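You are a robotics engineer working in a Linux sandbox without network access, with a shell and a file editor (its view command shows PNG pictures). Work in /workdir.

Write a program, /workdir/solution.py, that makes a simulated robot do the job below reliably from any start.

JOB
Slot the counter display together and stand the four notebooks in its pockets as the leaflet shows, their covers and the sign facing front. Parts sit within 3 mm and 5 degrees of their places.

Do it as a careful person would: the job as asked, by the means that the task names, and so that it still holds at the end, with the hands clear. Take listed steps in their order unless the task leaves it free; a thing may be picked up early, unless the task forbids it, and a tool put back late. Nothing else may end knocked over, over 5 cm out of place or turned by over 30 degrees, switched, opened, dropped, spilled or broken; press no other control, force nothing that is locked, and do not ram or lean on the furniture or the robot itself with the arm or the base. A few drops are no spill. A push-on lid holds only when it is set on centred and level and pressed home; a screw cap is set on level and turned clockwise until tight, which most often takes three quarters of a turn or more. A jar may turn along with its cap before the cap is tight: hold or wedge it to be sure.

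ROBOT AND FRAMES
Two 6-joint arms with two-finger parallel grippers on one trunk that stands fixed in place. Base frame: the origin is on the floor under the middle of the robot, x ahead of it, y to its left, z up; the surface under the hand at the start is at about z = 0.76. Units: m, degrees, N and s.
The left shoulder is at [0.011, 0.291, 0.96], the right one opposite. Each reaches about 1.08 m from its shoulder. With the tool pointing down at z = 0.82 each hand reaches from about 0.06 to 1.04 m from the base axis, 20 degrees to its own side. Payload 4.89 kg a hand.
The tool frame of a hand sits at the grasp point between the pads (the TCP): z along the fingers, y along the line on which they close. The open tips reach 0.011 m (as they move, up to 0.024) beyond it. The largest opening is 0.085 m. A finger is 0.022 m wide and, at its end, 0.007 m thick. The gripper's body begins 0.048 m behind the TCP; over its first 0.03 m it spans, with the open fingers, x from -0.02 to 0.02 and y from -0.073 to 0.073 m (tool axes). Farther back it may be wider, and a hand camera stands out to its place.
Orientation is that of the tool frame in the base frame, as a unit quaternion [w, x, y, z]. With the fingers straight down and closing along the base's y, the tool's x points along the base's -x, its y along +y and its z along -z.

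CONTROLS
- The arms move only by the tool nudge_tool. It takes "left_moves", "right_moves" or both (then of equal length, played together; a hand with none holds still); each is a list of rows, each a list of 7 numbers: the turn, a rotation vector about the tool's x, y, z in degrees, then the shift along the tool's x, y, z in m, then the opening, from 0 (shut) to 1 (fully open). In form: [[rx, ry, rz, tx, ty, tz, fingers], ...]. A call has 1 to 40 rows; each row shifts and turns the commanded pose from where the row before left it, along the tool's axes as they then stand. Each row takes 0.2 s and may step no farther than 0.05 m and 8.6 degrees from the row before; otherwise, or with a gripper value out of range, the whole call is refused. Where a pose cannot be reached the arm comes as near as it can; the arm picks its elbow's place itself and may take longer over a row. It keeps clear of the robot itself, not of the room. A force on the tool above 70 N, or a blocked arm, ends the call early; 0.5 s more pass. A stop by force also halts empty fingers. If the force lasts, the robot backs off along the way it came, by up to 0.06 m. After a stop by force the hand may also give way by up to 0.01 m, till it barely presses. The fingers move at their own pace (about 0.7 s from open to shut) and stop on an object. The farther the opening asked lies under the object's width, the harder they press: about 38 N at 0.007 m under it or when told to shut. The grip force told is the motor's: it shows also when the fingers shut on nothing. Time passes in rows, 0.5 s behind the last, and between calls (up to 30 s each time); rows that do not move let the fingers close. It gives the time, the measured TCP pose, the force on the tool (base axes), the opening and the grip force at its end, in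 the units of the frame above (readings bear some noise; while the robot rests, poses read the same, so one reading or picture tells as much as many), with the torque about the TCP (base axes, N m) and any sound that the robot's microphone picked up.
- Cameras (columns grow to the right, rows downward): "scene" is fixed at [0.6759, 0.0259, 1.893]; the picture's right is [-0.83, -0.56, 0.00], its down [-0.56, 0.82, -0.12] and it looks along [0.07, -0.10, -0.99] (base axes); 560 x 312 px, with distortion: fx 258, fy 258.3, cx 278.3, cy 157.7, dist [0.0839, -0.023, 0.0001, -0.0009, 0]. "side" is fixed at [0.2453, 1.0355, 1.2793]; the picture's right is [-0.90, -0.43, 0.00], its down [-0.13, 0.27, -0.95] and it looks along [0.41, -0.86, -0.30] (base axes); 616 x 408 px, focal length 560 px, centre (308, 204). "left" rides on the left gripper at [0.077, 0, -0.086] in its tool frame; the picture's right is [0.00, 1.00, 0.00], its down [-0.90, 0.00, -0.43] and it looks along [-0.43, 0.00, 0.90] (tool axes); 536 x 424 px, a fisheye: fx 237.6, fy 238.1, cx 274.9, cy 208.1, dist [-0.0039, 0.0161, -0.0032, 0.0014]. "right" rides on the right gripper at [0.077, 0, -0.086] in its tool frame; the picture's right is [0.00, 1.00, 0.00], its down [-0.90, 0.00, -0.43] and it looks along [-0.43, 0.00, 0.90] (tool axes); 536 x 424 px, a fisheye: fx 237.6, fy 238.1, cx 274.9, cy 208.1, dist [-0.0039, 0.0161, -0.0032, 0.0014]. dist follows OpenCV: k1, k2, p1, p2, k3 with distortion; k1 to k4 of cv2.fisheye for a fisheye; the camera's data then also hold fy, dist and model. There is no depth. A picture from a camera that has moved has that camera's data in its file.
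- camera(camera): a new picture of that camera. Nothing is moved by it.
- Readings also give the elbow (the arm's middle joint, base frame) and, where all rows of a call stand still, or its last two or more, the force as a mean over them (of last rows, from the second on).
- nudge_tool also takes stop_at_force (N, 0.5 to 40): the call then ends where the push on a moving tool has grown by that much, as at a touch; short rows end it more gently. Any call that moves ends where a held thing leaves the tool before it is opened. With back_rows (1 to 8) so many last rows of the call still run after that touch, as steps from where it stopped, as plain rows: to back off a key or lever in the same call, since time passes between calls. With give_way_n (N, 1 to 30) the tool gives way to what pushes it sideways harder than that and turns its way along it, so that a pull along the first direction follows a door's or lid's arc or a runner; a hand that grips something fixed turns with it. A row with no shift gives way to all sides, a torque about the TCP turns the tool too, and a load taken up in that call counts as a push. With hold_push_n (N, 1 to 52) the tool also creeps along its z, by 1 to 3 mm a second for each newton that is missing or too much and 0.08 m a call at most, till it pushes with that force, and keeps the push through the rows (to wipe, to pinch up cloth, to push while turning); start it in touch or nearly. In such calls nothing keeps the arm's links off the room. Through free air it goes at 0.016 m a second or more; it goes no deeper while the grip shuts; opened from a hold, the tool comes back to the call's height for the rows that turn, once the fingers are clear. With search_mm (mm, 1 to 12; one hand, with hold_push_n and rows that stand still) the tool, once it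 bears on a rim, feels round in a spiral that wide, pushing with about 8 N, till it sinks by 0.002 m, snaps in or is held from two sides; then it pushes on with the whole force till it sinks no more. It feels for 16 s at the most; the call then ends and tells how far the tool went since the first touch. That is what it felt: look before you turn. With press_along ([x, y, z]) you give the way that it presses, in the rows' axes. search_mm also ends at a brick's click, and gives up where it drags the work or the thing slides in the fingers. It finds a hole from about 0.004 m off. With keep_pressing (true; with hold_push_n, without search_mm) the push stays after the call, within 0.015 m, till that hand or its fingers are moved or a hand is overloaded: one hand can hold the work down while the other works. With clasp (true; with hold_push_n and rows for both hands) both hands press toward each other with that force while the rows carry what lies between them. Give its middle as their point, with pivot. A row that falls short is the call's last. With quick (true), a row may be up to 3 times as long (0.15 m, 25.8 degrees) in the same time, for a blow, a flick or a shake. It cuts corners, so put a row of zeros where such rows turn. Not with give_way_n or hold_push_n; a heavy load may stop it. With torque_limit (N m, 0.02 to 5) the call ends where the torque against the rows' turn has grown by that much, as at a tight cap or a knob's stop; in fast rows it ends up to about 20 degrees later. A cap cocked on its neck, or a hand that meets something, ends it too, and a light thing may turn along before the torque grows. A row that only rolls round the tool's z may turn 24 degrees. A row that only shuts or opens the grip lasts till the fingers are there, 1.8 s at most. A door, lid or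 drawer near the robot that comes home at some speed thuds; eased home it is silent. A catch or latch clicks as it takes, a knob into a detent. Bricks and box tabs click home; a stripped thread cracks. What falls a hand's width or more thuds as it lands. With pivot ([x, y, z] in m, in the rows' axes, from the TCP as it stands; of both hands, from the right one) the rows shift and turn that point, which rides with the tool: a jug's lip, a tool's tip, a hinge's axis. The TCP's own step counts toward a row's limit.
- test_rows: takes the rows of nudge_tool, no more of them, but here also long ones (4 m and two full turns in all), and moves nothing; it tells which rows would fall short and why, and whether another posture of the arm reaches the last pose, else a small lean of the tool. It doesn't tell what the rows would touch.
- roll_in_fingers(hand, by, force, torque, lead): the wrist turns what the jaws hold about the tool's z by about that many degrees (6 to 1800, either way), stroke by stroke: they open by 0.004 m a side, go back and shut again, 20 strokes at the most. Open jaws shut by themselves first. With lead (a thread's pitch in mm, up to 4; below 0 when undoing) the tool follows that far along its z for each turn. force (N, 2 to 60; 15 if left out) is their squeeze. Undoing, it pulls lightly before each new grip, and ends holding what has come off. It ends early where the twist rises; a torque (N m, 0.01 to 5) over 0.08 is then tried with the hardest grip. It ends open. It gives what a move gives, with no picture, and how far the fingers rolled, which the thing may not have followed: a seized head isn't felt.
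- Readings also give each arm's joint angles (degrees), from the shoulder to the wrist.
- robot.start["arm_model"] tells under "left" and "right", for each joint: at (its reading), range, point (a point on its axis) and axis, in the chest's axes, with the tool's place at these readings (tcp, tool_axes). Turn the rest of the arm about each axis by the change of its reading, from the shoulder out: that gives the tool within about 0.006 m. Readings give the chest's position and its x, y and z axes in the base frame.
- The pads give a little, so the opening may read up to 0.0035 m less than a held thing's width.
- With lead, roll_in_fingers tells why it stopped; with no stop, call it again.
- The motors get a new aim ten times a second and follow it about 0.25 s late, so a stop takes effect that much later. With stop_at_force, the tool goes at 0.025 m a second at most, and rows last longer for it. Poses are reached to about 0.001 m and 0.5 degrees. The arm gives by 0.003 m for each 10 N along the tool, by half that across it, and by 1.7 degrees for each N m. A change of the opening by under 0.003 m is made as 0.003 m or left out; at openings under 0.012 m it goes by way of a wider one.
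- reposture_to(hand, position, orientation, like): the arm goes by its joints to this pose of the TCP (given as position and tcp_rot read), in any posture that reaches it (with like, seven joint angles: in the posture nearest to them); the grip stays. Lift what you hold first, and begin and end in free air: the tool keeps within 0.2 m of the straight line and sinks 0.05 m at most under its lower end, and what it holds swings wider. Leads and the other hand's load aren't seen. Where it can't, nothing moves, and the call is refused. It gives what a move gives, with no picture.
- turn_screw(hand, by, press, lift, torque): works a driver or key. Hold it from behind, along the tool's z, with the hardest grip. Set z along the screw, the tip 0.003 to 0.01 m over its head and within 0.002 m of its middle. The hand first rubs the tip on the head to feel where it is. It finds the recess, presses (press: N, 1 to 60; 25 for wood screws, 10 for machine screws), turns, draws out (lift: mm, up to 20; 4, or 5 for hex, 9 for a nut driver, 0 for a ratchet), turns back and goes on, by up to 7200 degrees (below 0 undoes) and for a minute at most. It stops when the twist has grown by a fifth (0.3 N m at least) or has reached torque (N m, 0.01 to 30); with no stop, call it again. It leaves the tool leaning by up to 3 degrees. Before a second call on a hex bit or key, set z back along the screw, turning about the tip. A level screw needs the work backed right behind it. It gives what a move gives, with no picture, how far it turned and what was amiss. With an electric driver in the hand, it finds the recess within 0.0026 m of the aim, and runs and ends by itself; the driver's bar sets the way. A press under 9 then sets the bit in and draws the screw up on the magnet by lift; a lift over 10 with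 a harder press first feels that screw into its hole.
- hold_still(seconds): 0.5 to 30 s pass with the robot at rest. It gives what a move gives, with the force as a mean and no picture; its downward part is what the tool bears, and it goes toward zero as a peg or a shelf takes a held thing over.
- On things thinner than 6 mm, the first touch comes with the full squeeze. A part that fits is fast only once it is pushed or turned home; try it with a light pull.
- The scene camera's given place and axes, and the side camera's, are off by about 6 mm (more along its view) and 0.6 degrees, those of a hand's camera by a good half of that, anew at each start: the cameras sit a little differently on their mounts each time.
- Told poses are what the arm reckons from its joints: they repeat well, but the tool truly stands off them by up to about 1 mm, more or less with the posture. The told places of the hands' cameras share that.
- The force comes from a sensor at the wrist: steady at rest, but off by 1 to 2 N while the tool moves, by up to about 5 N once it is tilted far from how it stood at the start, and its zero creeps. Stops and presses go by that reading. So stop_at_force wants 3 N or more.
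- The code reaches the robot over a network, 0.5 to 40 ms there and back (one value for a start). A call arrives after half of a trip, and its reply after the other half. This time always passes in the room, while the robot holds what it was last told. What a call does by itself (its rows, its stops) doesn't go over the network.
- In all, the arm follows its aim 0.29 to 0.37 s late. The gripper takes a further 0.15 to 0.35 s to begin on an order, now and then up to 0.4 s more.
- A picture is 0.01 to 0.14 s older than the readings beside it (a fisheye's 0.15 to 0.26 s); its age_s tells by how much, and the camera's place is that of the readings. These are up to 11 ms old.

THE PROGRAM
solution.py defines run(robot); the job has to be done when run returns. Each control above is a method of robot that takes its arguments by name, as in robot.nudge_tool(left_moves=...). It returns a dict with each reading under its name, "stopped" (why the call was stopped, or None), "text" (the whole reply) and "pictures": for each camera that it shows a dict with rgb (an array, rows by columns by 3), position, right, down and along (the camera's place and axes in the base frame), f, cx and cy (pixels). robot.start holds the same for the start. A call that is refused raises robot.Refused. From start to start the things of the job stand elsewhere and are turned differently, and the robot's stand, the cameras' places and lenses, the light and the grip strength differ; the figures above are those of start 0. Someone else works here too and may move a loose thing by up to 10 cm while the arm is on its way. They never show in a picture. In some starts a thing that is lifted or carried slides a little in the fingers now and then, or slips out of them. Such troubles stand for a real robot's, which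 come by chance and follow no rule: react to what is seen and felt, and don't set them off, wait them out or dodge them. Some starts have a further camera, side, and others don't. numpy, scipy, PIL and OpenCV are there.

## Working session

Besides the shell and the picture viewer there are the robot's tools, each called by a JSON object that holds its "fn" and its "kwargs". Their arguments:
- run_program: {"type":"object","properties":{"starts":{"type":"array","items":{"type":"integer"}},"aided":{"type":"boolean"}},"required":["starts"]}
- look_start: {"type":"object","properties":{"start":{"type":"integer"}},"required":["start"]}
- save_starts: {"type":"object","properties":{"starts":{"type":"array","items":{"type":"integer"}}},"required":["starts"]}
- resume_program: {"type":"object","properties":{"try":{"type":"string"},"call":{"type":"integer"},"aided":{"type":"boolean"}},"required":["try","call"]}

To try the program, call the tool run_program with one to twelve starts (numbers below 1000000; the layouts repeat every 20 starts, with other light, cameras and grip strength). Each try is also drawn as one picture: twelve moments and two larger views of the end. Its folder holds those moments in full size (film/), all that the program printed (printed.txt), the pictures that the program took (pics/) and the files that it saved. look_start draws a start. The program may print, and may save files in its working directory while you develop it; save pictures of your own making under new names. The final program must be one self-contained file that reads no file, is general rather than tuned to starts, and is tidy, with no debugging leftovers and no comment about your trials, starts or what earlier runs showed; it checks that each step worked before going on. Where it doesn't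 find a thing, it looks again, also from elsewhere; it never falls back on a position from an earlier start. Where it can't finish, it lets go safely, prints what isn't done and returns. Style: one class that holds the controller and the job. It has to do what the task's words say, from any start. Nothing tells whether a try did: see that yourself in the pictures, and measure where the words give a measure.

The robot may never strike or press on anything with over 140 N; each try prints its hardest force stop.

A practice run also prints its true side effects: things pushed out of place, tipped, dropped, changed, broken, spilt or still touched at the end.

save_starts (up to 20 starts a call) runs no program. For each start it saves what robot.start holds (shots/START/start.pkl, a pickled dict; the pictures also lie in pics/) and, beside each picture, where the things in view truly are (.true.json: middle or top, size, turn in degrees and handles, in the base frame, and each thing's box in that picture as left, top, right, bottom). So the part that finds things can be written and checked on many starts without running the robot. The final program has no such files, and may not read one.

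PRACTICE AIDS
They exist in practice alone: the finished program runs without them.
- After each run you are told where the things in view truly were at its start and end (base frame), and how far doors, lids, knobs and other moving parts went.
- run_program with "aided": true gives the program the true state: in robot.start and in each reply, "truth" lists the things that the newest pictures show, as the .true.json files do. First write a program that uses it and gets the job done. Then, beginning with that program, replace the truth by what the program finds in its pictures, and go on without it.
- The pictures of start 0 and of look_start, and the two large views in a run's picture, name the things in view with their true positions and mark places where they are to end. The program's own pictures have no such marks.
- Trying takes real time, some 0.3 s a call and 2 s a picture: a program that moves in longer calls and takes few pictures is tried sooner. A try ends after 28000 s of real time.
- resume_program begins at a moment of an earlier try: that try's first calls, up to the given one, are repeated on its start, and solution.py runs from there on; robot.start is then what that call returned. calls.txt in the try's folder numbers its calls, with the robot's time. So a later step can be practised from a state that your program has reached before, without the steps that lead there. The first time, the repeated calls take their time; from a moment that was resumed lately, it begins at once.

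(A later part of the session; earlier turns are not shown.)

View /workdir/runs/036_start42/pics/769_left.png

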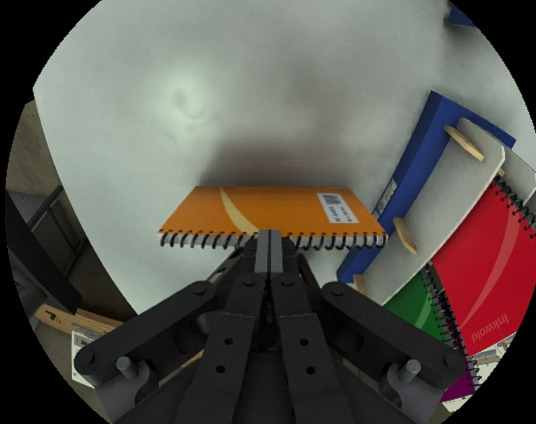

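```bash
cd /workdir && ls && wc -l src/*.py && cat build.py && cat ed.py
```

```text
bench.py
build.py
cal0.py
devlib.py
dl.py
ed.py
faces.png
fit0.py
kin0.py
lg.sh
lib0.py
mount9.pkl
pics
recheck.py
rect0.py
replay.py
runs
shots
show.py
solution.py
src
src_013
src_015
src_017
src_020
src_026
src_028
src_031
start0
t_cal.py
t_cand.py
t_col.py
t_col2.py
t_cream.py
t_dbg1.py
t_faces.py
t_find.py
t_hall.py
t_hunt.py
t_hunt2.py
t_ik.py
t_leaf.py
t_leaf2.py
t_nb.py
t_p2.py
t_p3.py
t_p4.py
t_plan.py
t_press.py
t_resc.py
t_show.py
t_show2.py
t_sight.py
t_slide.py
t_stats.py
t_top.py
t_tp.py
t_warm.py
t_way.py
track.py
v
vis0.py
x1.py
x2.py
x20.py
x21.py
x22.py
x23.py
x24.py
x25.py
x26.py
x27.py
x27a.py
x3.py
x30.py
x4.py
zoom.py
   291 src/a_geo.py
   253 src/b_robot.py
   403 src/c_vis.py
   589 src/d_ctl.py
   737 src/e_job.py
   304 src/z_dbg.py
  2577 total
import sys,glob,pickle,os
core=''.join(open(f).read() for f in sorted(glob.glob('/workdir/src/[a-y]_*.py')))
if len(sys.argv)>1 and sys.argv[1]=='final': out=core
else:
    out=core+open('/workdir/src/z_dbg.py').read()
    if len(sys.argv)>1 and sys.argv[1]=='resume':
        run=os.path.basename(sorted(glob.glob('/workdir/runs/%s*'%sys.argv[2]))[-1])
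        out+='\n\ndef run(robot):\n    J = resumed(robot, %r, %r)\n    J.prepare = lambda: None\n    guarded(J)\n'%(run,'state_%03d.pkl'%int(sys.argv[3]))
        print(run)
    elif len(sys.argv)>1: out+='\n\n'+open(sys.argv[1]).read()
compile(out,'solution.py','exec'); open('/workdir/solution.py','w').write(out); print(len(out.splitlines()),'lines')
def sub(f,*pairs):
    s=open(f).read()
    for a,b in pairs:
        assert s.count(a)==1,(s.count(a),a)
        s=s.replace(a,b)
    open(f,'w').write(s)
def cut(f,start,end,new):
    s=open(f).read(); i=s.index(start); j=s.index(end,i) if end else len(s)
    open(f,'w').write(s[:i]+new+s[j:])
A,B,C,D,E,Z=['/workdir/src/'+n for n in ('a_geo.py','b_robot.py','c_vis.py','d_ctl.py','e_job.py','z_dbg.py')]
```

```bash
cd /workdir && cat src/e_job.py | head -520
```

```text
    def plan_detour(self, part):
        """A move within the part's rack that makes the part easier to take, if one is worth it."""
        best = Record(cost=self.plan_grasp(part, part.home).cost - DETOUR_COST, mover=None)
        if best.cost < 0 or part.on is self.base:
            return best
        neighbours = family(part.on, self.bodies)[1:]
        free = [seat for seat in part.on.seats if all(other.seat is not seat for other in neighbours)]
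        for mover in neighbours if free else ():
            cost = self.plan_grasp(mover, free[0]).cost
            before = mover.seat, mover.pose
            mover.seat, mover.pose = free[0], part.on.pose @ free[0].pose
            cost += self.plan_grasp(part, part.home).cost
            mover.seat, mover.pose = before
            if cost < best.cost:
                best = Record(cost=cost, mover=mover, seat=free[0])
        return best

    # ------------------------------------------------------------ taking a part

    def post_watch(self, hand, seat):
        """Bring the other hand to where it sees the held part's face as the part enters the seat.

        A tall part is watched from further off and more squarely."""
        hold, goal, watcher = self.held[hand], seat.on.pose @ seat.pose, OTHER[hand]
        tools = self.sweep(hold.part, goal, inverse(hold.pose), seat.hover)[[0, 3, 6]]
        others = np.concatenate([self.robot_balls(hand, tool) for tool in tools])
        extra = max(0.0, 1.5 * hold.part.shape.high[2] - 0.23)

        def cost(tools, outward, distances):
            return (2 * np.abs(outward[:, 2] - 0.55 + 2 * extra) + 4 * np.abs(distances - 0.23 - extra)
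                    + 3 * np.maximum(0, 0.7 - np.abs(outward @ goal[:3, 1])) + 0.3 * turned(tools, DOWN))

        target = goal[:3, 3] + UP * (seat.mouth + 0.01 + extra)
        tools = list(islice(self.viewpoints(watcher, target, cost, others), 60))
        costs = [vagueness(self.imagine(watcher, tool), hold.part, self.bodies) * (1 + rank / 120)
                 for rank, tool in enumerate(tools)]
        self.go_to_first(watcher, (tools[index] for index in np.argsort(costs)))

    def approach(self, part, seat):
        """Bring a hand before the part, following the part if it has been moved; give the plan."""
        for _ in range(5):
            plan = self.plan_grasp(part, seat)
            if not plan.hand:
                raise RuntimeError(f"no hand can take the {part.name}")
            hand, planned = plan.hand, part.pose
            tool = planned @ plan.grasp
            self.park(OTHER[hand])
            view = self.look_at(hand, tool[:3, 3] - 0.03 * UP, tool, 0.28)
            if not self.locate([view], part.on):
                self.seek(hand, part.on)
            if apart(planned, part.pose)[0] > 0.012:
                continue
            planned, above = part.pose, self.aim[hand]
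            self.come_before(part, plan)
            if self.locate([self.look(hand)], part.on) and apart(planned, part.pose)[0] < 5 * MM:
                return plan
            self.travel(hand, above, stop_at_force=12)
        raise RuntimeError(f"the {part.name} is not where the hand can take it")

    def come_before(self, part, plan):
        self.set_fingers(plan.hand, plan.kind.opening)
        self.travel(plan.hand, part.pose @ self.stand_off(part, plan.grasp), stop_at_force=12)

    def seek(self, hand, body):
        """Look for the base or a rack from higher up and from other sides."""
        for yaw, lean in ((0, 0), (-40 * SIDE[hand], -20), (30 * SIDE[hand], -30)):
            view = self.look_at(hand, body.pose[:3, 3], turn("z", yaw) @ turn("y", lean) @ DOWN, 0.34)
            if self.locate([view], body):
                return
        raise RuntimeError(f"the {body.name} is not to be found")

    def grip(self, part, plan):
        """Slide the open fingers onto the part before them and shut them."""
        hand, kind = plan.hand, plan.kind
        stand_off, tool = part.pose @ self.stand_off(part, plan.grasp), part.pose @ plan.grasp
        self.line(hand, stand_off, 0.006)
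        part.on, unloaded = None, self.force(hand)
        blocked = self.line(hand, tool, 0.005, stop_at_force=6)
        if not blocked:
            if kind.sink:
                self.line(hand, tool @ shift(z=kind.sink), MM, stop_at_force=3)
            self.set_fingers(hand, 0.0)
        if blocked or not self.bears_on(hand, kind.width):
            self.set_fingers(hand, kind.opening)
            self.line(hand, stand_off, 0.01)
            raise RuntimeError(f"the fingers missed the {part.name}")
        grasp = inverse(part.pose) @ self.tool(hand) if kind.sink else plan.grasp
        self.held[hand] = Record(part=part, grasp=grasp, pose=inverse(grasp), width=kind.width,
                                 final=plan.final, unloaded=unloaded)

    def lift(self, hand, rise, **options):
        self.line(hand, shift(z=rise) @ self.aim[hand], 0.004, **options)
        self.check_hold(hand)

    def pick(self, part, seat):
        """Take a part from its seat and lift it clear."""
        plan = self.approach(part, seat)
        self.grip(part, plan)
        self.lift(plan.hand, part.seat.hover)

    # ------------------------------------------------------------ setting a part

    def measure_hold(self, hand, seat):
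        """Measure, with both cameras, how the held part stands to what it is to be set in."""
        hold, holder = self.held[hand], seat.on
        part = hold.part
        views = own, watching = self.look(hand), self.look(OTHER[hand])
        self.check_hold(hand)
        if self.match(views, family(holder, self.bodies)) < FAIR_MATCH and not self.locate(views, holder):
            self.seek(OTHER[hand], holder)
            raise RuntimeError(f"the {holder.name} is not where it was")
        start, pivot, results = part.pose, frame(inverse(hold.pose)[:3, 3]), []
        for searches in SLIDES:
            part.pose = start
            for steps in searches:
                search(views, part, self.bodies, steps, pivot, coarse=True)
            free = self.freedoms(holder) + [(part, spread((5, 0.5, 5), (0.3, 4, 0.3)), part.pose),
                                            (watching, spread(1.5, 0.3), np.eye(4))]
            refine(views, family(holder, self.bodies) + [part], self.bodies, free, (4, 3, 2, 1.5, 1.5))
            colours, edges = agreement([watching], [part], self.bodies, STILL)[:, 0]
            if part.support > 0.52 and edges > 0.33:
                results.append((part.support + colours + edges - 0.02 * len(searches), part.pose))
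            if results and searches:
                break
        if not results:
            part.pose = start
            self.poor_views.append(watching)
            raise RuntimeError(f"the {part.name} does not show in the fingers")
        part.pose = max(results, key=lambda result: result[0])[1]
        hold.pose = inverse(self.tool(hand)) @ part.pose

    def check_grasp(self, hand, seat):
        """A part that has turned in the fingers may have to be taken anew."""
        hold = self.held[hand]
        if apart(hold.grasp, inverse(hold.pose))[1] > 6:
            way = self.sweep(hold.part, seat.on.pose @ seat.pose, inverse(hold.pose), seat.hover)
            if self.strain(hand, way, hold.part, round(hold.width + LEAST_ROOM, 3)) == np.inf:
                hold.final = False
                raise RuntimeError(f"the {hold.part.name} has turned in the fingers")

    def offset(self, part, seat, height=0.0):
        """How far the ends of the part's foot are from their places: along, across and in height."""
        foot = np.outer((-1, 1), (part.shape.high[0], 0, 0))
        goal = seat.on.pose @ seat.pose @ shift(z=height)
        return np.abs(carry(inverse(goal) @ part.pose, foot) - foot).max(0)

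    def height(self, part, seat):
        return (inverse(seat.on.pose @ seat.pose) @ part.pose)[2, 3]

    def over(self, hand, seat, height, aside=(0, 0)):
        """The tool pose that has the held part at a height over its seat."""
        return seat.on.pose @ seat.pose @ shift(*aside, height) @ inverse(self.held[hand].pose)

    def align(self, hand, seat):
        """Bring the held part just over the mouth of its seat."""
        part, height = self.held[hand].part, seat.mouth + 3 * MM
        for _ in range(6):
            self.measure_hold(hand, seat)
            self.check_grasp(hand, seat)
            off = self.offset(part, seat, height)
            if np.all(off < (1.5 * MM, 1.0 * MM, 2.5 * MM)):
                return
            if np.hypot(*off[:2]) > 8 * MM:
                self.travel(hand, self.over(hand, seat, seat.hover))
            else:
                self.line(hand, self.over(hand, seat, height), 0.005, stop_at_force=6)
        if np.any(off > 3 * MM):
            raise RuntimeError(f"the {part.name} does not come over its place")

    def lower(self, hand, seat, level, force):
        """Let the held part down to a level in its seat, or till it bears that force."""
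        part, start = self.held[hand].part, self.aim[hand]
        height = self.height(part, seat)
        levels = [height]
        while levels[-1] > level or len(levels) < 2:
            careful = levels[-1] > seat.mouth - 4 * MM or levels[-1] < 3 * MM
            levels.append(levels[-1] - (1 if careful else 2.5) * MM)
        self.send({hand: [shift(z=step - height) @ start for step in levels[1:]]}, stop_at_force=force)
        self.check_hold(hand)

    def enter(self, hand, seat):
        """Bring the held part's foot into the mouth of its seat, feeling for it if need be."""
        part = self.held[hand].part
        self.lower(hand, seat, seat.mouth - 8 * MM, 4)
        if seat.narrow and self.height(part, seat) > seat.mouth - 2.5 * MM:
            down = [float(value) for value in -self.aim[hand][2, :3]]
            self.send({hand: [self.aim[hand]] * 2}, hold_push_n=10, search_mm=2.5, press_along=down)
            self.check_hold(hand)
        return self.height(part, seat) < seat.mouth - 2.5 * MM

    def push_in(self, hand, seat):
        """Push the held part into a snug seat; tell whether it would stand there by itself."""
        self.lower(hand, seat, -2 * MM, 13)
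        return self.height(self.held[hand].part, seat) < seat.mouth - 8 * MM

    def get_past(self, hand, seat):
        """Step round the top of a wall that the held part has landed on, and back to the middle."""
        part = self.held[hand].part
        landed = self.height(part, seat)
        for aside in np.array([(2.5, 0), (-2.5, 0), (0, 1.5), (0, -1.5)]) * MM:
            self.line(hand, self.over(hand, seat, landed + 7 * MM, aside), 0.003, stop_at_force=6)
            self.lower(hand, seat, landed - 11 * MM, 4)
            if self.height(part, seat) < landed - 8 * MM:
                self.line(hand, self.over(hand, seat, self.height(part, seat)), stop_at_force=4)
                return True
        return False

    def let_down(self, hand, seat):
        """Let the held part down onto the floor of a loose seat."""
        part = self.held[hand].part
        for _ in range(3):
            self.lower(hand, seat, -8 * MM, 4)
            if self.height(part, seat) < 2.5 * MM:
                return True
            if seat.narrow or not self.get_past(hand, seat):
                break
        return False

    def insert(self, hand, seat):
        part = self.held[hand].part
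        self.travel(hand, self.over(hand, seat, seat.hover))
        self.post_watch(hand, seat)
        sink = self.push_in if seat.corners else self.let_down
        for _ in range(3):
            self.align(hand, seat)
            if self.enter(hand, seat) and sink(hand, seat):
                return
            rise = seat.mouth + 6 * MM - self.height(part, seat)
            if self.line(hand, shift(z=rise) @ self.aim[hand], 0.003, stop_at_force=4) and seat.corners:
                return
        raise RuntimeError(f"the {part.name} does not go into the {seat.on.name}")

    def let_go(self, hand):
        hold = self.held[hand]
        self.held[hand] = None
        self.set_fingers(hand, min(FULL_GAP, hold.width + LEAST_ROOM))
        away = self.aim[hand] @ inverse(hold.grasp) @ self.stand_off(hold.part, hold.grasp)
        if all(self.line(hand, away @ shift(z=-0.01), 0.005, 3, stop_at_force=force) for force in (4, 4, 8)):
            raise RuntimeError(f"the fingers do not come off the {hold.part.name}")

    def release(self, hand, seat):
        part = self.held[hand].part
        part.on, part.seat = seat.on, seat
        self.let_go(hand)

    def pressing_way(self, hand, part, corner, rise):
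        """Free tool poses that bring the shut finger tips before, over and onto a part's corner.

        The hand leans only in the part's plane, so that it does not push the part over;
        an upright hand bears on the top edge beside the corner."""
        place = part.seat.on.pose @ part.seat.pose @ corner.place
        upright = frame(axes=inverse(part.seat.pose)[:3, :3])
        options = lattice((0, 12, 20, 28, 34, 40), (0, -3, -5), around(90, 30))
        tools = np.array([place @ shift(y=across * MM) @ turn("y", lean * corner.outward)
                          @ shift(x=(0.04 * lean if lean else -20) * corner.outward * MM) @ upright
                          @ turn("z", -yaw * SIDE[hand]) @ DOWN @ shift(z=-finger_tip(0))
                          for lean, across, yaw in options])
        ways = np.array([shift(z=rise) @ tools @ shift(z=-0.03), shift(z=rise) @ tools, tools])
        joints, ease = solve_joints(self.arms[hand], np.concatenate(ways))
        room = self.clearances(hand, joints, 0.0, self.robot_balls(OTHER[hand]), part).min(1)
        room = np.where(ease > 15, room, 0).reshape(3, -1).min(0)
        if room.max() < 3 * MM:
            raise NoWay(f"the {hand} hand cannot press on the {part.name}")
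        costs = np.abs(options - (12, 0, 10)) @ (1, 1, 0.1) + 8 * np.maximum(0, 7 - room / MM)
        return ways[:, np.where(room < 3 * MM, np.inf, costs).argmin()]

    def press(self, tools, push):
        """Aim off the tool poses by a push; give how far over its pose each hand comes to bear."""
        goals = {hand: frame(push) @ tool for hand, tool in tools.items()}
        if not self.lines(goals, 0.003, stop_at_force=40):
            self.aim.update(goals)
        return np.array([(inverse(tools[hand]) @ self.tool(hand))[2, 3] / tools[hand][2, 2]
                         for hand in HANDS if hand in tools])

    def bear_down(self, tools):
        """Press ever harder till the hands are at their poses; tell whether they bear about there.

        Leaning cheeks wedge a panel with one end high; a push toward that end sets them upright."""
        aside = 0.0
        for depth in (0.009, 0.012, 0.015, 0.019):
            heights = self.press(tools, aside * self.base.pose[:3, 1] - depth * UP)
            if heights.max() < MM:
                break
            aside = np.clip(aside + heights[0] - heights[-1], -3 * MM, 3 * MM)
        return heights.min() > -5 * MM and heights.mean() < 2.5 * MM

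    def press_home(self, part, first="left"):
        """Press a part straight down, a panel at both ends at once; tell whether it stands on the base."""
        rise, before, over, tools = max(0.0, self.height(part, part.seat)) + 0.018, {}, {}, {}
        corners = dict(zip(HANDS if len(part.seat.corners) == 2 else [first], part.seat.corners))
        for hand in sorted(corners, key=lambda hand: hand != first):
            before[hand], over[hand], tools[hand] = self.pressing_way(hand, part, corners[hand], rise)
            self.set_fingers(hand, 0.0)
            self.travel(hand, before[hand])
        home = not self.lines(over, 0.005, stop_at_force=5) and self.bear_down(tools)
        self.lines(over, 0.005, 0)
        self.lines(before, 0.01)
        part.pose = part.seat.on.pose @ part.seat.pose
        return home

    def seated(self, views, part):
        """Whether the views show the part in its seat."""
        holder = part.seat.on
        part.pose = holder.pose @ part.seat.pose
        free = [entry for entry in self.freedoms(holder) if entry[0] is not part]
        free.append((part, spread((2, 2, 1), (3, 1, 2)), part.seat.pose))
        free += [(view, spread(1.5, 0.3), np.eye(4)) for view in views[1:]]
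        self.fit(views, holder, free, (4, 3, 2, 1.5))
        place = holder.pose @ part.seat.pose
        distance, angle = apart(place @ part.middle, part.pose @ part.middle)
        if part.support > 0.5 and distance < 2.8 * MM and angle < 4.5:
            return True
        part.pose = place
        return False

    def unseated(self, hand, parts):
        """Those of the parts of one holder that none of several views shows in their seats."""
        holder = parts[0].seat.on
        self.park(OTHER[hand])
        for yaw in (-35, 10, -65):
            target = np.mean([(holder.pose @ part.seat.pose @ part.middle)[:3, 3] for part in parts], 0)
            wish = turn("z", yaw * SIDE[hand]) @ turn("y", -25) @ DOWN
            view = self.look_at(hand, target + 0.02 * UP, wish, max(0.28, 1.5 * parts[0].shape.high[2]))
            if self.locate([view], holder):
                parts = [part for part in parts if not self.seated([view], part)]
            if not parts:
                break
            self.poor_views.append(view)
        return parts

    # ------------------------------------------------------------ taking up a fallen part

    def trace(self, part):
        """Find a part that has left the fingers: first near where it was last, then further off."""
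        last = np.r_[(part.pose @ part.middle)[:2, 3], self.table]
        self.bodies = self.besides(part)
        for hand in HANDS:
            if self.aim[hand][2, 3] < self.table + 0.26:
                self.line(hand, shift(z=0.08) @ self.aim[hand], 0.008, stop_at_force=8)
        for aside in ((0, 0, 0), (-0.15, 0, 0), (0.05, -0.2, 0), (0.05, 0.2, 0)):
            spot, views = last + aside, []
            for hand, yaw, lean in (("right", 0, 15), ("right", 80, -15), ("left", -80, -15), ("left", 0, -25)):
                self.park(OTHER[hand])
                wish = turn("z", yaw) @ turn("y", lean) @ DOWN
                views.append(self.look_at(hand, spot + 0.05 * UP, wish, 0.34))
            for holder in [self.base] + self.racks:
                if np.linalg.norm(holder.pose[:3, 3] - spot) < 0.3:
                    self.locate(views, holder)
            if self.hunt(views, part, spot):
                return
        raise NoWay(f"the {part.name} is lost")

    def take(self, part, plan):
        """Grip a part that is in no seat, after a close look at it."""
        self.come_before(part, plan)
        near = [hand for hand in HANDS if apart(self.aim[hand], PARKED[hand])[0] > 0.01]
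        self.sight([self.look(hand) for hand in near], part)
        self.grip(part, plan)

    def arms_apart(self, ways, gaps, part):
        """The least distance between the arms, and from each to all but the part, on their ways."""
        room, balls = np.inf, {}
        for hand, tools in ways.items():
            joints, ease = solve_joints(self.arms[hand], tools)
            if ease.min() < 12:
                return -1.0
            balls[hand] = np.concatenate([placed(tools, gripper_balls(gaps[hand])),
                                          forward(self.arms[hand], joints)[1]], 1)
            room = min([room] + [body_clearance(balls[hand], body).min() for body in self.besides(part)])
        return min([room] + [ball_clearance(left, right) / 2 for left, right in zip(*balls.values())])

    def strain(self, hand, way, part, gap=0.0):
        """How awkward it is for a hand to go through tool poses at a part; inf if it cannot."""
        joints, ease = solve_joints(self.arms[hand], way)
        room = self.clearances(hand, joints, gap, NOWHERE, part)[:, :-2].min() if ease.min() > 15 else 0
        if room < 4 * MM:
            return np.inf
        return max(0, 35 - ease.min()) / 25 + 0.03 * np.max(joints[:, 5] ** 2) + 30 * max(0, 0.02 - room)

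    def table_room(self, points):
        """How far a set of points, or each of a stack, is inside the working space round the base."""
        x, y, _ = np.moveaxis(carry(inverse(self.base.pose), points), -1, 0)
        return np.minimum(np.minimum(x + 0.42, 0.3 - x), 0.5 - np.abs(y)).min(-1)

    def tippings(self, part):
        """The ways in which a lying part is free to swing up about an edge that rests on the table.

        Each has the hinge (x across the part), the last pose, and the path of the far edge."""
        half, centre = (part.shape.high - part.shape.low) / 2, part.pose @ part.middle
        for spin in (0, 90, 180, 270):
            length, breadth = half[[0, 2]] if spin % 180 == 0 else half[[2, 0]]
            foot = centre @ turn("y", spin) @ turn("x", -90 * np.sign(centre[2, 1])) @ shift(-length, 0, -half[1])
            ends = carry(foot, [(0, breadth, 0), (0, -breadth, 0)])
            if np.abs(ends[:, 2] - self.table).max() > 4 * MM or self.table_room(ends) < 0:
                continue
            hinge = shift(*foot[:2, 3], self.table) @ turn("z", np.arctan2(foot[1, 0], foot[0, 0]) / DEG)
            rising = np.array([hinge @ shift(part.thickness * np.sin(angle * DEG)) @ turn("y", -angle)
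                               for angle in np.linspace(np.arcsin(foot[2, 0]) / DEG, TIPPED, 33)])
            poses = rising @ inverse(foot) @ part.pose
            balls = placed(poses[4::4], plate_balls(part.shape, MM))
            if min(body_clearance(balls, body).min() for body in self.besides(part)) > 0:
                yield Record(hinge=hinge, shape=part.shape, pose=poses[-1], cost=2 * abs(length - 0.07),
                             path=rising @ shift(2 * length, 0, 2 * MM))

    def plan_tipping(self, part, seat):
        """How one hand can stop an edge of a lying part while the other raises it by the opposite one."""
        plans, palm = [], gripper_balls(0.0)[gripper_balls(0.0)[:, 2] < -0.01]
        shares = np.linspace(0, 1, 33)
        for tipping in self.tippings(part):
            stops, pushes = [], []
            for yaw, lean in lattice(around(180, 45)[1:], (12, 20)):
                stop = np.array([tipping.hinge @ tip_pose(lean * share ** 2, yaw, 1) for share in shares])
                if body_clearance(placed(stop[-1], palm), tipping) > 2 * MM:
                    stops.append((lean / 100, stop))
                push = [frame(point[:3, 3], tipping.hinge[:3, :3]) @ tip_pose(4 + lean * share, yaw, -1)
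                        for point, share in zip(tipping.path, shares)]
                pushes.append((lean / 100 + 0.4 * np.sin(yaw * DEG) ** 4, np.array(push)))
            for hand in HANDS:
                stopping = [(cost + self.strain(hand, way[::16], part), way) for cost, way in stops]
                pushing = [(cost + self.strain(OTHER[hand], way[::8], part), way) for cost, way in pushes]
                plans += [Record(cost=tipping.cost + first + second, hand=hand, stop=stop, push=push, tipping=tipping)
                          for (first, stop), (second, push) in product(stopping, pushing) if first + second < np.inf]
        tried = []
        for plan in sorted(plans, key=lambda plan: plan.cost):
            hand, pusher, tipped = plan.hand, OTHER[plan.hand], plan.tipping.pose
            if sum(plan.tipping is other.tipping and hand == other.hand for other in tried) > 1:
                continue
            if self.arms_apart({hand: plan.stop[::4], pusher: plan.push[::4]},
                               dict.fromkeys(HANDS, 0.0), part) < 5 * MM:
                continue
            tried.append(plan)

            def fits(_, grasp):
                ways = {hand: self.sweep(part, tipped, grasp, 0)[:4], pusher: plan.push[[-1] * 4]}
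                return self.arms_apart(ways, {hand: part.faces.opening, pusher: 0.0}, part) > 4 * MM

            beside = placed(inverse(tipped), self.robot_balls(pusher, plan.push[-1], 0.0))
            plan.grip = self.plan_grasp(part, seat, tipped, hands=[hand], beside=beside, fits=fits)
            if plan.grip.hand:
                return plan
        return None

    def touch_down(self, hand, tool, clear):
        """Lower the shut fingers to a pose, or till they just clear the table where it is that near."""
        self.set_fingers(hand, 0.0)
        self.travel(hand, shift(z=0.025) @ tool, stop_at_force=12)
        if self.line(hand, shift(z=7 * MM) @ tool, 0.004, 0, stop_at_force=4):
            raise RuntimeError(f"the {hand} hand touches something too early")
        touched = self.line(hand, shift(z=-5 * MM) @ tool, MM, stop_at_force=3)
        self.line(hand, shift(z=clear) @ self.aim[hand] if touched else tool)

    def tip_up(self, part, plan):
        """Raise a lying part onto an edge with both hands, and grip it with the one that stopped it."""
        hand, pusher, along = plan.hand, OTHER[plan.hand], plan.tipping.hinge[:3, 0]
        self.park(pusher)
        self.touch_down(hand, frame(-4 * MM * along) @ plan.stop[0], 0.0)
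        self.touch_down(pusher, frame(4 * MM * along) @ plan.push[0], MM)
        if not self.line(pusher, frame(-0.022 * along) @ self.aim[pusher], MM, stop_at_force=4):
            raise RuntimeError(f"the fingers pass the edge of the {part.name}")
        slid, set_off = (frame((self.tool(one) - way[0])[:3, 3])
                         for one, way in ((pusher, plan.push), (hand, plan.stop)))
        depth, rest, outward = 6 * MM, self.force(pusher), plan.tipping.path[:, :3, 0]
        for first, last in ((0, 0), (0, 12), (12, 22), (22, 32)):
            steps = np.minimum(np.arange(first + 2, last + 5, 2), last)
            paths = {pusher: [frame(-depth * outward[step]) @ slid @ plan.push[step] for step in steps],
                     hand: list(set_off @ plan.stop[steps])}
            if self.send(paths):
                raise RuntimeError(f"the {part.name} does not swing up")
            self.aim.update({one: path[-1] for one, path in paths.items()})
            push = (self.force(pusher) - rest) @ outward[last]
            depth = max(4.5 * MM, depth + 0.3 * (9 - push) * MM)
        part.pose, part.play = shift(*slid[:2, 3]) @ plan.tipping.pose, FREE_PLAY
        back = frame(2 * MM * UP - 0.012 * along) @ self.aim[hand]
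        self.send({hand: [between(self.aim[hand], back, 0.5), back, back, shift(z=0.015) @ back]})
        self.take(part, plan.grip)
        self.line(pusher, shift(z=0.03) @ self.aim[pusher], 0.005)
        self.park(pusher)

    def escapes(self, part):
        """Straight moves over the table that give a part more room, the best first."""
        balls, moves = placed(part.pose, plate_balls(part.shape, 0)), []
        for heading in np.arange(0, 360, 7.5) * DEG:
            steps = np.outer(np.arange(0, 0.36, 0.01), (np.cos(heading), np.sin(heading), 0))
            moved = balls + np.insert(steps, 3, 0, 1)[:, None]
            room = np.min([body_clearance(moved, body, 0.14) for body in self.besides(part)]
                          + [self.table_room(moved[..., :3]) + 0.08], 0)
            free = np.cumprod(room > min(room[0], 4 * MM) - 1.5 * MM)
            merits = np.where(free, room - room[0] - 0.05 * np.linalg.norm(steps, axis=1), 0)
            moves.append((merits.max(), steps[merits.argmax()]))
        return [step for merit, step in sorted(moves, key=lambda move: -move[0]) if merit > 5 * MM]

    def finger_spots(self, part, heading):
        """Where finger tips can move a part along: on its highest spots, pressing, or behind its rim.

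        Gives the spot, how far to press there, and a cost."""
        skin, centre = carry(part.pose, part.shape.skin[:, 0]), (part.pose @ part.middle)[:3, 3]
        top = skin[skin[:, 2] > skin[:, 2].max() - 1.5 * MM]
        for aside in lattice(around(0.03, 0.03), around(0.03, 0.03), [0]):
            spot = top[np.linalg.norm(top - centre - aside, axis=1).argmin()]
            yield spot, 4 * MM, 8 * np.linalg.norm(spot - centre)
        normals = part.shape.skin[:, 1] @ part.pose[:3, :3].T
        behind = (skin + 0.018 * unit(normals * (1, 1, 0)) - 8 * MM * UP)[normals @ heading < -0.75]
        behind[:, 2] = np.maximum(behind[:, 2], self.table)
        behind = behind[body_clearance(np.insert(behind + 4 * MM * UP, 3, 0.013, 1)[:, None], part) > 0]
        for spot in behind[::1 + len(behind) // 12]:
            yield spot, -MM, 0.5 + 15 * abs((spot - centre) @ np.cross(UP, heading))

    def plan_slide(self, part):
        """A hand and its way that slide a part to where it has more room; or None."""
        tools = [turn("y", -lean) @ turn("x", tilt) @ turn("z", yaw) @ DOWN @ shift(z=-finger_tip(0))
                 for lean, tilt, yaw in lattice((0, 15, 30), (0, -20, 20), around(90, 45))]
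        tools = [shift(z=-carry(tool, TIP_CORNERS)[:, 2].min()) @ tool for tool in tools]
        for step in self.escapes(part):
            best = Record(cost=np.inf)
            for spot, press, cost in self.finger_spots(part, unit(step)):
                line = np.linspace(spot, spot + step, 8)
                tips = np.insert(line + 9 * MM * UP, 3, 9 * MM, 1)
                if min(body_clearance(tips, body) for body in self.besides(part)) < 4 * MM:
                    continue
```

```bash
cd /workdir && sed -n 520,740p src/e_job.py
```

```text
                    continue
                for tool, hand in product(tools, HANDS):
                    total = cost + np.arccos(-tool[2, 2])
                    if total < best.cost:
                        total += self.strain(hand, np.array([frame(point) @ tool for point in line]), part)
                    if total < best.cost:
                        best = Record(cost=total, hand=hand, start=frame(spot) @ tool, step=step, press=press)
            if best.cost < np.inf:
                return best
        return None

    def slide(self, part, plan):
        hand, shares = plan.hand, np.clip(np.linspace(-0.1, 1.1, 36), 0, 1)
        self.park(OTHER[hand])
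        self.touch_down(hand, plan.start, 0.0)
        way = [frame(share * plan.step - plan.press * UP) @ self.aim[hand] for share in shares]
        self.send({hand: way}, stop_at_force=25 if plan.press > 0 else 6)
        self.line(hand, shift(z=0.04) @ self.aim[hand], 0.01)
        part.pose = frame(plan.step) @ part.pose

    def rests_in(self, part, seat):
        """Whether a part is in its place in a seat or, in a snug one, only needs pressing home."""
        limits = (4 * MM, 4 * MM, seat.mouth - 8 * MM) if seat.corners else (2.5 * MM, 3 * MM, 3 * MM)
        return np.all(self.offset(part, seat) < limits) and apart(seat.on.pose @ seat.pose, part.pose)[1] < 4

    def draw_out(self, hand, seat):
        """Lift a part that was taken up; one that brings more than its weight along is fast in the seat."""
        start = self.aim[hand]
        self.lift(hand, 0.02, stop_at_force=8)
        if (self.held[hand].unloaded - self.force(hand))[2] < HEAVIEST_PART:
            self.lift(hand, LIFT - 0.02, stop_at_force=8)
        else:
            self.line(hand, start, 0.002, stop_at_force=8)
            self.release(hand, seat)

    def retrieve(self, part, seat):
        """Find a stray part and take it up, unless it rests in the seat or where it came from."""
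        for _ in range(3):
            self.trace(part)
            for place in (seat, part.seat):
                if self.rests_in(part, place):
                    part.on, part.seat = place.on, place
                    return
            plan = self.plan_grasp(part, seat)
            if not plan.hand:
                plan = self.choose_grasp(part, part.edges, [(part.pose, LIFT)])
            if plan.hand:
                self.park(OTHER[plan.hand])
                self.take(part, plan)
            elif plan := self.plan_tipping(part, seat):
                self.tip_up(part, plan)
            elif plan := self.plan_slide(part):
                self.slide(part, plan)
                continue
            else:
                break
            return self.draw_out(plan.hand, seat)
        raise NoWay(f"the {part.name} cannot be taken up")

    def meeting(self, part, hold, giver, grasp):
        """A pose of a held part in free air at which the other hand reaches a grasp; or None."""
        taker, angles = OTHER[giver], lattice(around(150, 30), around(90, 22.5), around(90, 22.5))
        tools = to_pose(np.c_[0 * angles, Rotation.from_euler("ZYX", angles, degrees=True).as_rotvec()]) @ DOWN
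        poses = tools @ inverse(grasp)
        poses[:, :3, 3] += carry(self.base.pose, (-0.2, 0, 0.24)) - (poses @ part.middle)[:, :3, 3]
        costs = 0
        for hand, held in ((giver, inverse(hold.pose)), (taker, grasp)):
            joints, ease = solve_joints(self.arms[hand], poses @ held)
            costs = costs + np.where(ease > 20, np.maximum(0, 45 - ease) / 25 + 0.03 * joints[:, 5] ** 2, np.inf)
            costs += (poses @ held)[:, 2, 2] + np.maximum(0, SIDE[hand] * (poses @ held)[:, 1, 2])
        for index in np.argsort(costs)[:min(12, np.isfinite(costs).sum())]:
            giving, taking = (self.sweep(part, poses[index], held, 0)[[0, 2, 3]]
                              for held in (inverse(hold.pose), grasp))
            ways = {giver: giving[[0, 0, 0, 1, 2]], taker: taking[[2, 1, 0, 0, 0]]}
            gaps = {giver: round(min(FULL_GAP, hold.width + LEAST_ROOM), 3), taker: part.faces.opening}
            if self.arms_apart(ways, gaps, part) > 4 * MM:
                return poses[index]
        return None

    def plan_hand_over(self, giver, seat):
        """A grasp for the other hand that serves in the seat; else one that leaves the part's top free."""
        hold, place = self.held[giver], seat.on.pose @ seat.pose
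        part = hold.part
        beside = placed(inverse(hold.pose), gripper_balls(round(min(FULL_GAP, hold.width + LEAST_ROOM), 3)))

        def fits(_, grasp):
            return self.meeting(part, hold, giver, grasp) is not None

        for final, pose in ((True, place), (False, shift(-0.2, 0, 0.35) @ place @ turn("y", 180))):
            plan = self.choose_grasp(part, part.faces, [(pose, seat.hover)], [OTHER[giver]], beside, fits)
            if plan.hand:
                plan.final, plan.meeting = final, self.meeting(part, hold, giver, plan.grasp)
                return plan
        raise NoWay(f"the {part.name} cannot be passed on")

    def hand_over(self, giver, seat):
        """Pass the held part to the other hand."""
        hold, plan = self.held[giver], self.plan_hand_over(giver, seat)
        part, tool = hold.part, plan.meeting @ plan.grasp
        self.park(plan.hand)
        self.travel(giver, plan.meeting @ inverse(hold.pose))

        def cost(tools, outward, distances):
            return turned(tools, tool) + 4 * np.abs(distances - 0.25) - 3 * np.abs(outward @ part.pose[:3, 1])

        middle, part.play = (part.pose @ part.middle)[:3, 3], FREE_PLAY
        self.go_to_first(plan.hand, self.viewpoints(plan.hand, middle, cost, self.robot_balls(giver)))
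        views = [self.look(plan.hand), self.look(giver)]
        if not self.sight(views, part):
            self.poor_views.append(views[0])
            raise RuntimeError(f"the {part.name} does not show in the fingers")
        hold.pose = inverse(self.tool(giver)) @ part.pose
        self.take(part, plan)
        self.let_go(giver)
        self.park(giver)

    # ------------------------------------------------------------ the job

    def move(self, part, seat):
        """Take a part to a seat, from where the last attempt left it, and check that it stands there."""
        if not part.on and not self.holding():
            self.retrieve(part, seat)
        if part.on and part.seat is not seat:
            self.pick(part, seat)
        for _ in range(3):
            if self.holding() and not self.held[self.holding()].final:
                self.hand_over(self.holding(), seat)
        hand = self.holding() or "right"
        if self.held[hand]:
            self.insert(hand, seat)
            self.release(hand, seat)
            if not seat.corners and self.seated([self.look(hand), self.look(OTHER[hand])], part):
                return
        self.park(OTHER[hand])
        sits = self.press_home(part, hand) if seat.corners else not self.unseated(hand, [part])
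        if not sits:
            part.on = None
            raise RuntimeError(f"the {part.name} does not sit right")

    def persist(self, step, *arguments):
        """Carry out a step, with further attempts if it fails."""
        self.poor_views = []
        for attempts_left in range(ATTEMPTS)[::-1]:
            try:
                return step(*arguments)
            except self.troubles as trouble:
                if not attempts_left:
                    raise
                print(f"{trouble}; trying again")

    def prepare(self):
        """Find all things; till the leaflet is found, the room close behind the base is kept clear."""
        overviews = self.survey()
        self.leaflet.pose = self.base.pose @ shift(0.12)
        self.bodies.append(self.leaflet)
        left, right = (self.persist(self.calibrate, hand) for hand in HANDS)
        for rack in self.racks:
            self.locate(overviews, rack)
        self.find(overviews + left[1:3] + right[1:3], self.leaflet, carry(self.base.pose, (0.2, 0, 0)))
        self.locate(left + right, self.leaflet)

    def mend(self, part):
        part.on, part.done = None, False
        self.persist(self.move, part, part.home)
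        part.done = True

    def settle(self):
        """Press the panels home once more, since each that goes in may lift the others, and see
        that the notebooks still stand in their pockets."""
        for panel in self.panels[::-1]:
            if not self.persist(self.press_home, panel):
                self.mend(panel)
        for notebook in self.persist(self.unseated, "right", self.notebooks):
            self.mend(notebook)

    def build(self):
        self.prepare()
        for part in self.parts:
            if part.done:
                continue
            detour = self.plan_detour(part)
            if detour.mover:
                self.persist(self.move, detour.mover, detour.seat)
            self.persist(self.move, part, part.home)
            part.done = True
        self.settle()

    def put_down(self, hand):
        """Set the held part back where it came from, else on whatever is under it."""
        part = self.held[hand].part
        try:
            self.insert(hand, part.seat)
        except self.troubles:
            self.line(hand, shift(z=self.table - part.pose[2, 3]) @ self.aim[hand], 0.003, stop_at_force=4)
        if self.held[hand]:
            self.release(hand, part.seat)

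    def withdraw(self):
        for hand in sorted(HANDS, key=lambda hand: not self.held[hand]):
            try:
                if self.held[hand]:
                    self.put_down(hand)
                self.park(hand)
            except self.troubles as trouble:
                print(trouble)

    def work(self):
        try:
            self.build()
        except self.troubles as trouble:
            print(f"Giving up: {trouble}.")
        self.withdraw()
        undone = [part.name for part in self.parts if not part.done]
        print("Not in place: " + ", ".join(undone) if undone else "The display is complete.")


def run(robot):
    DisplayBuilder(robot).work()
```

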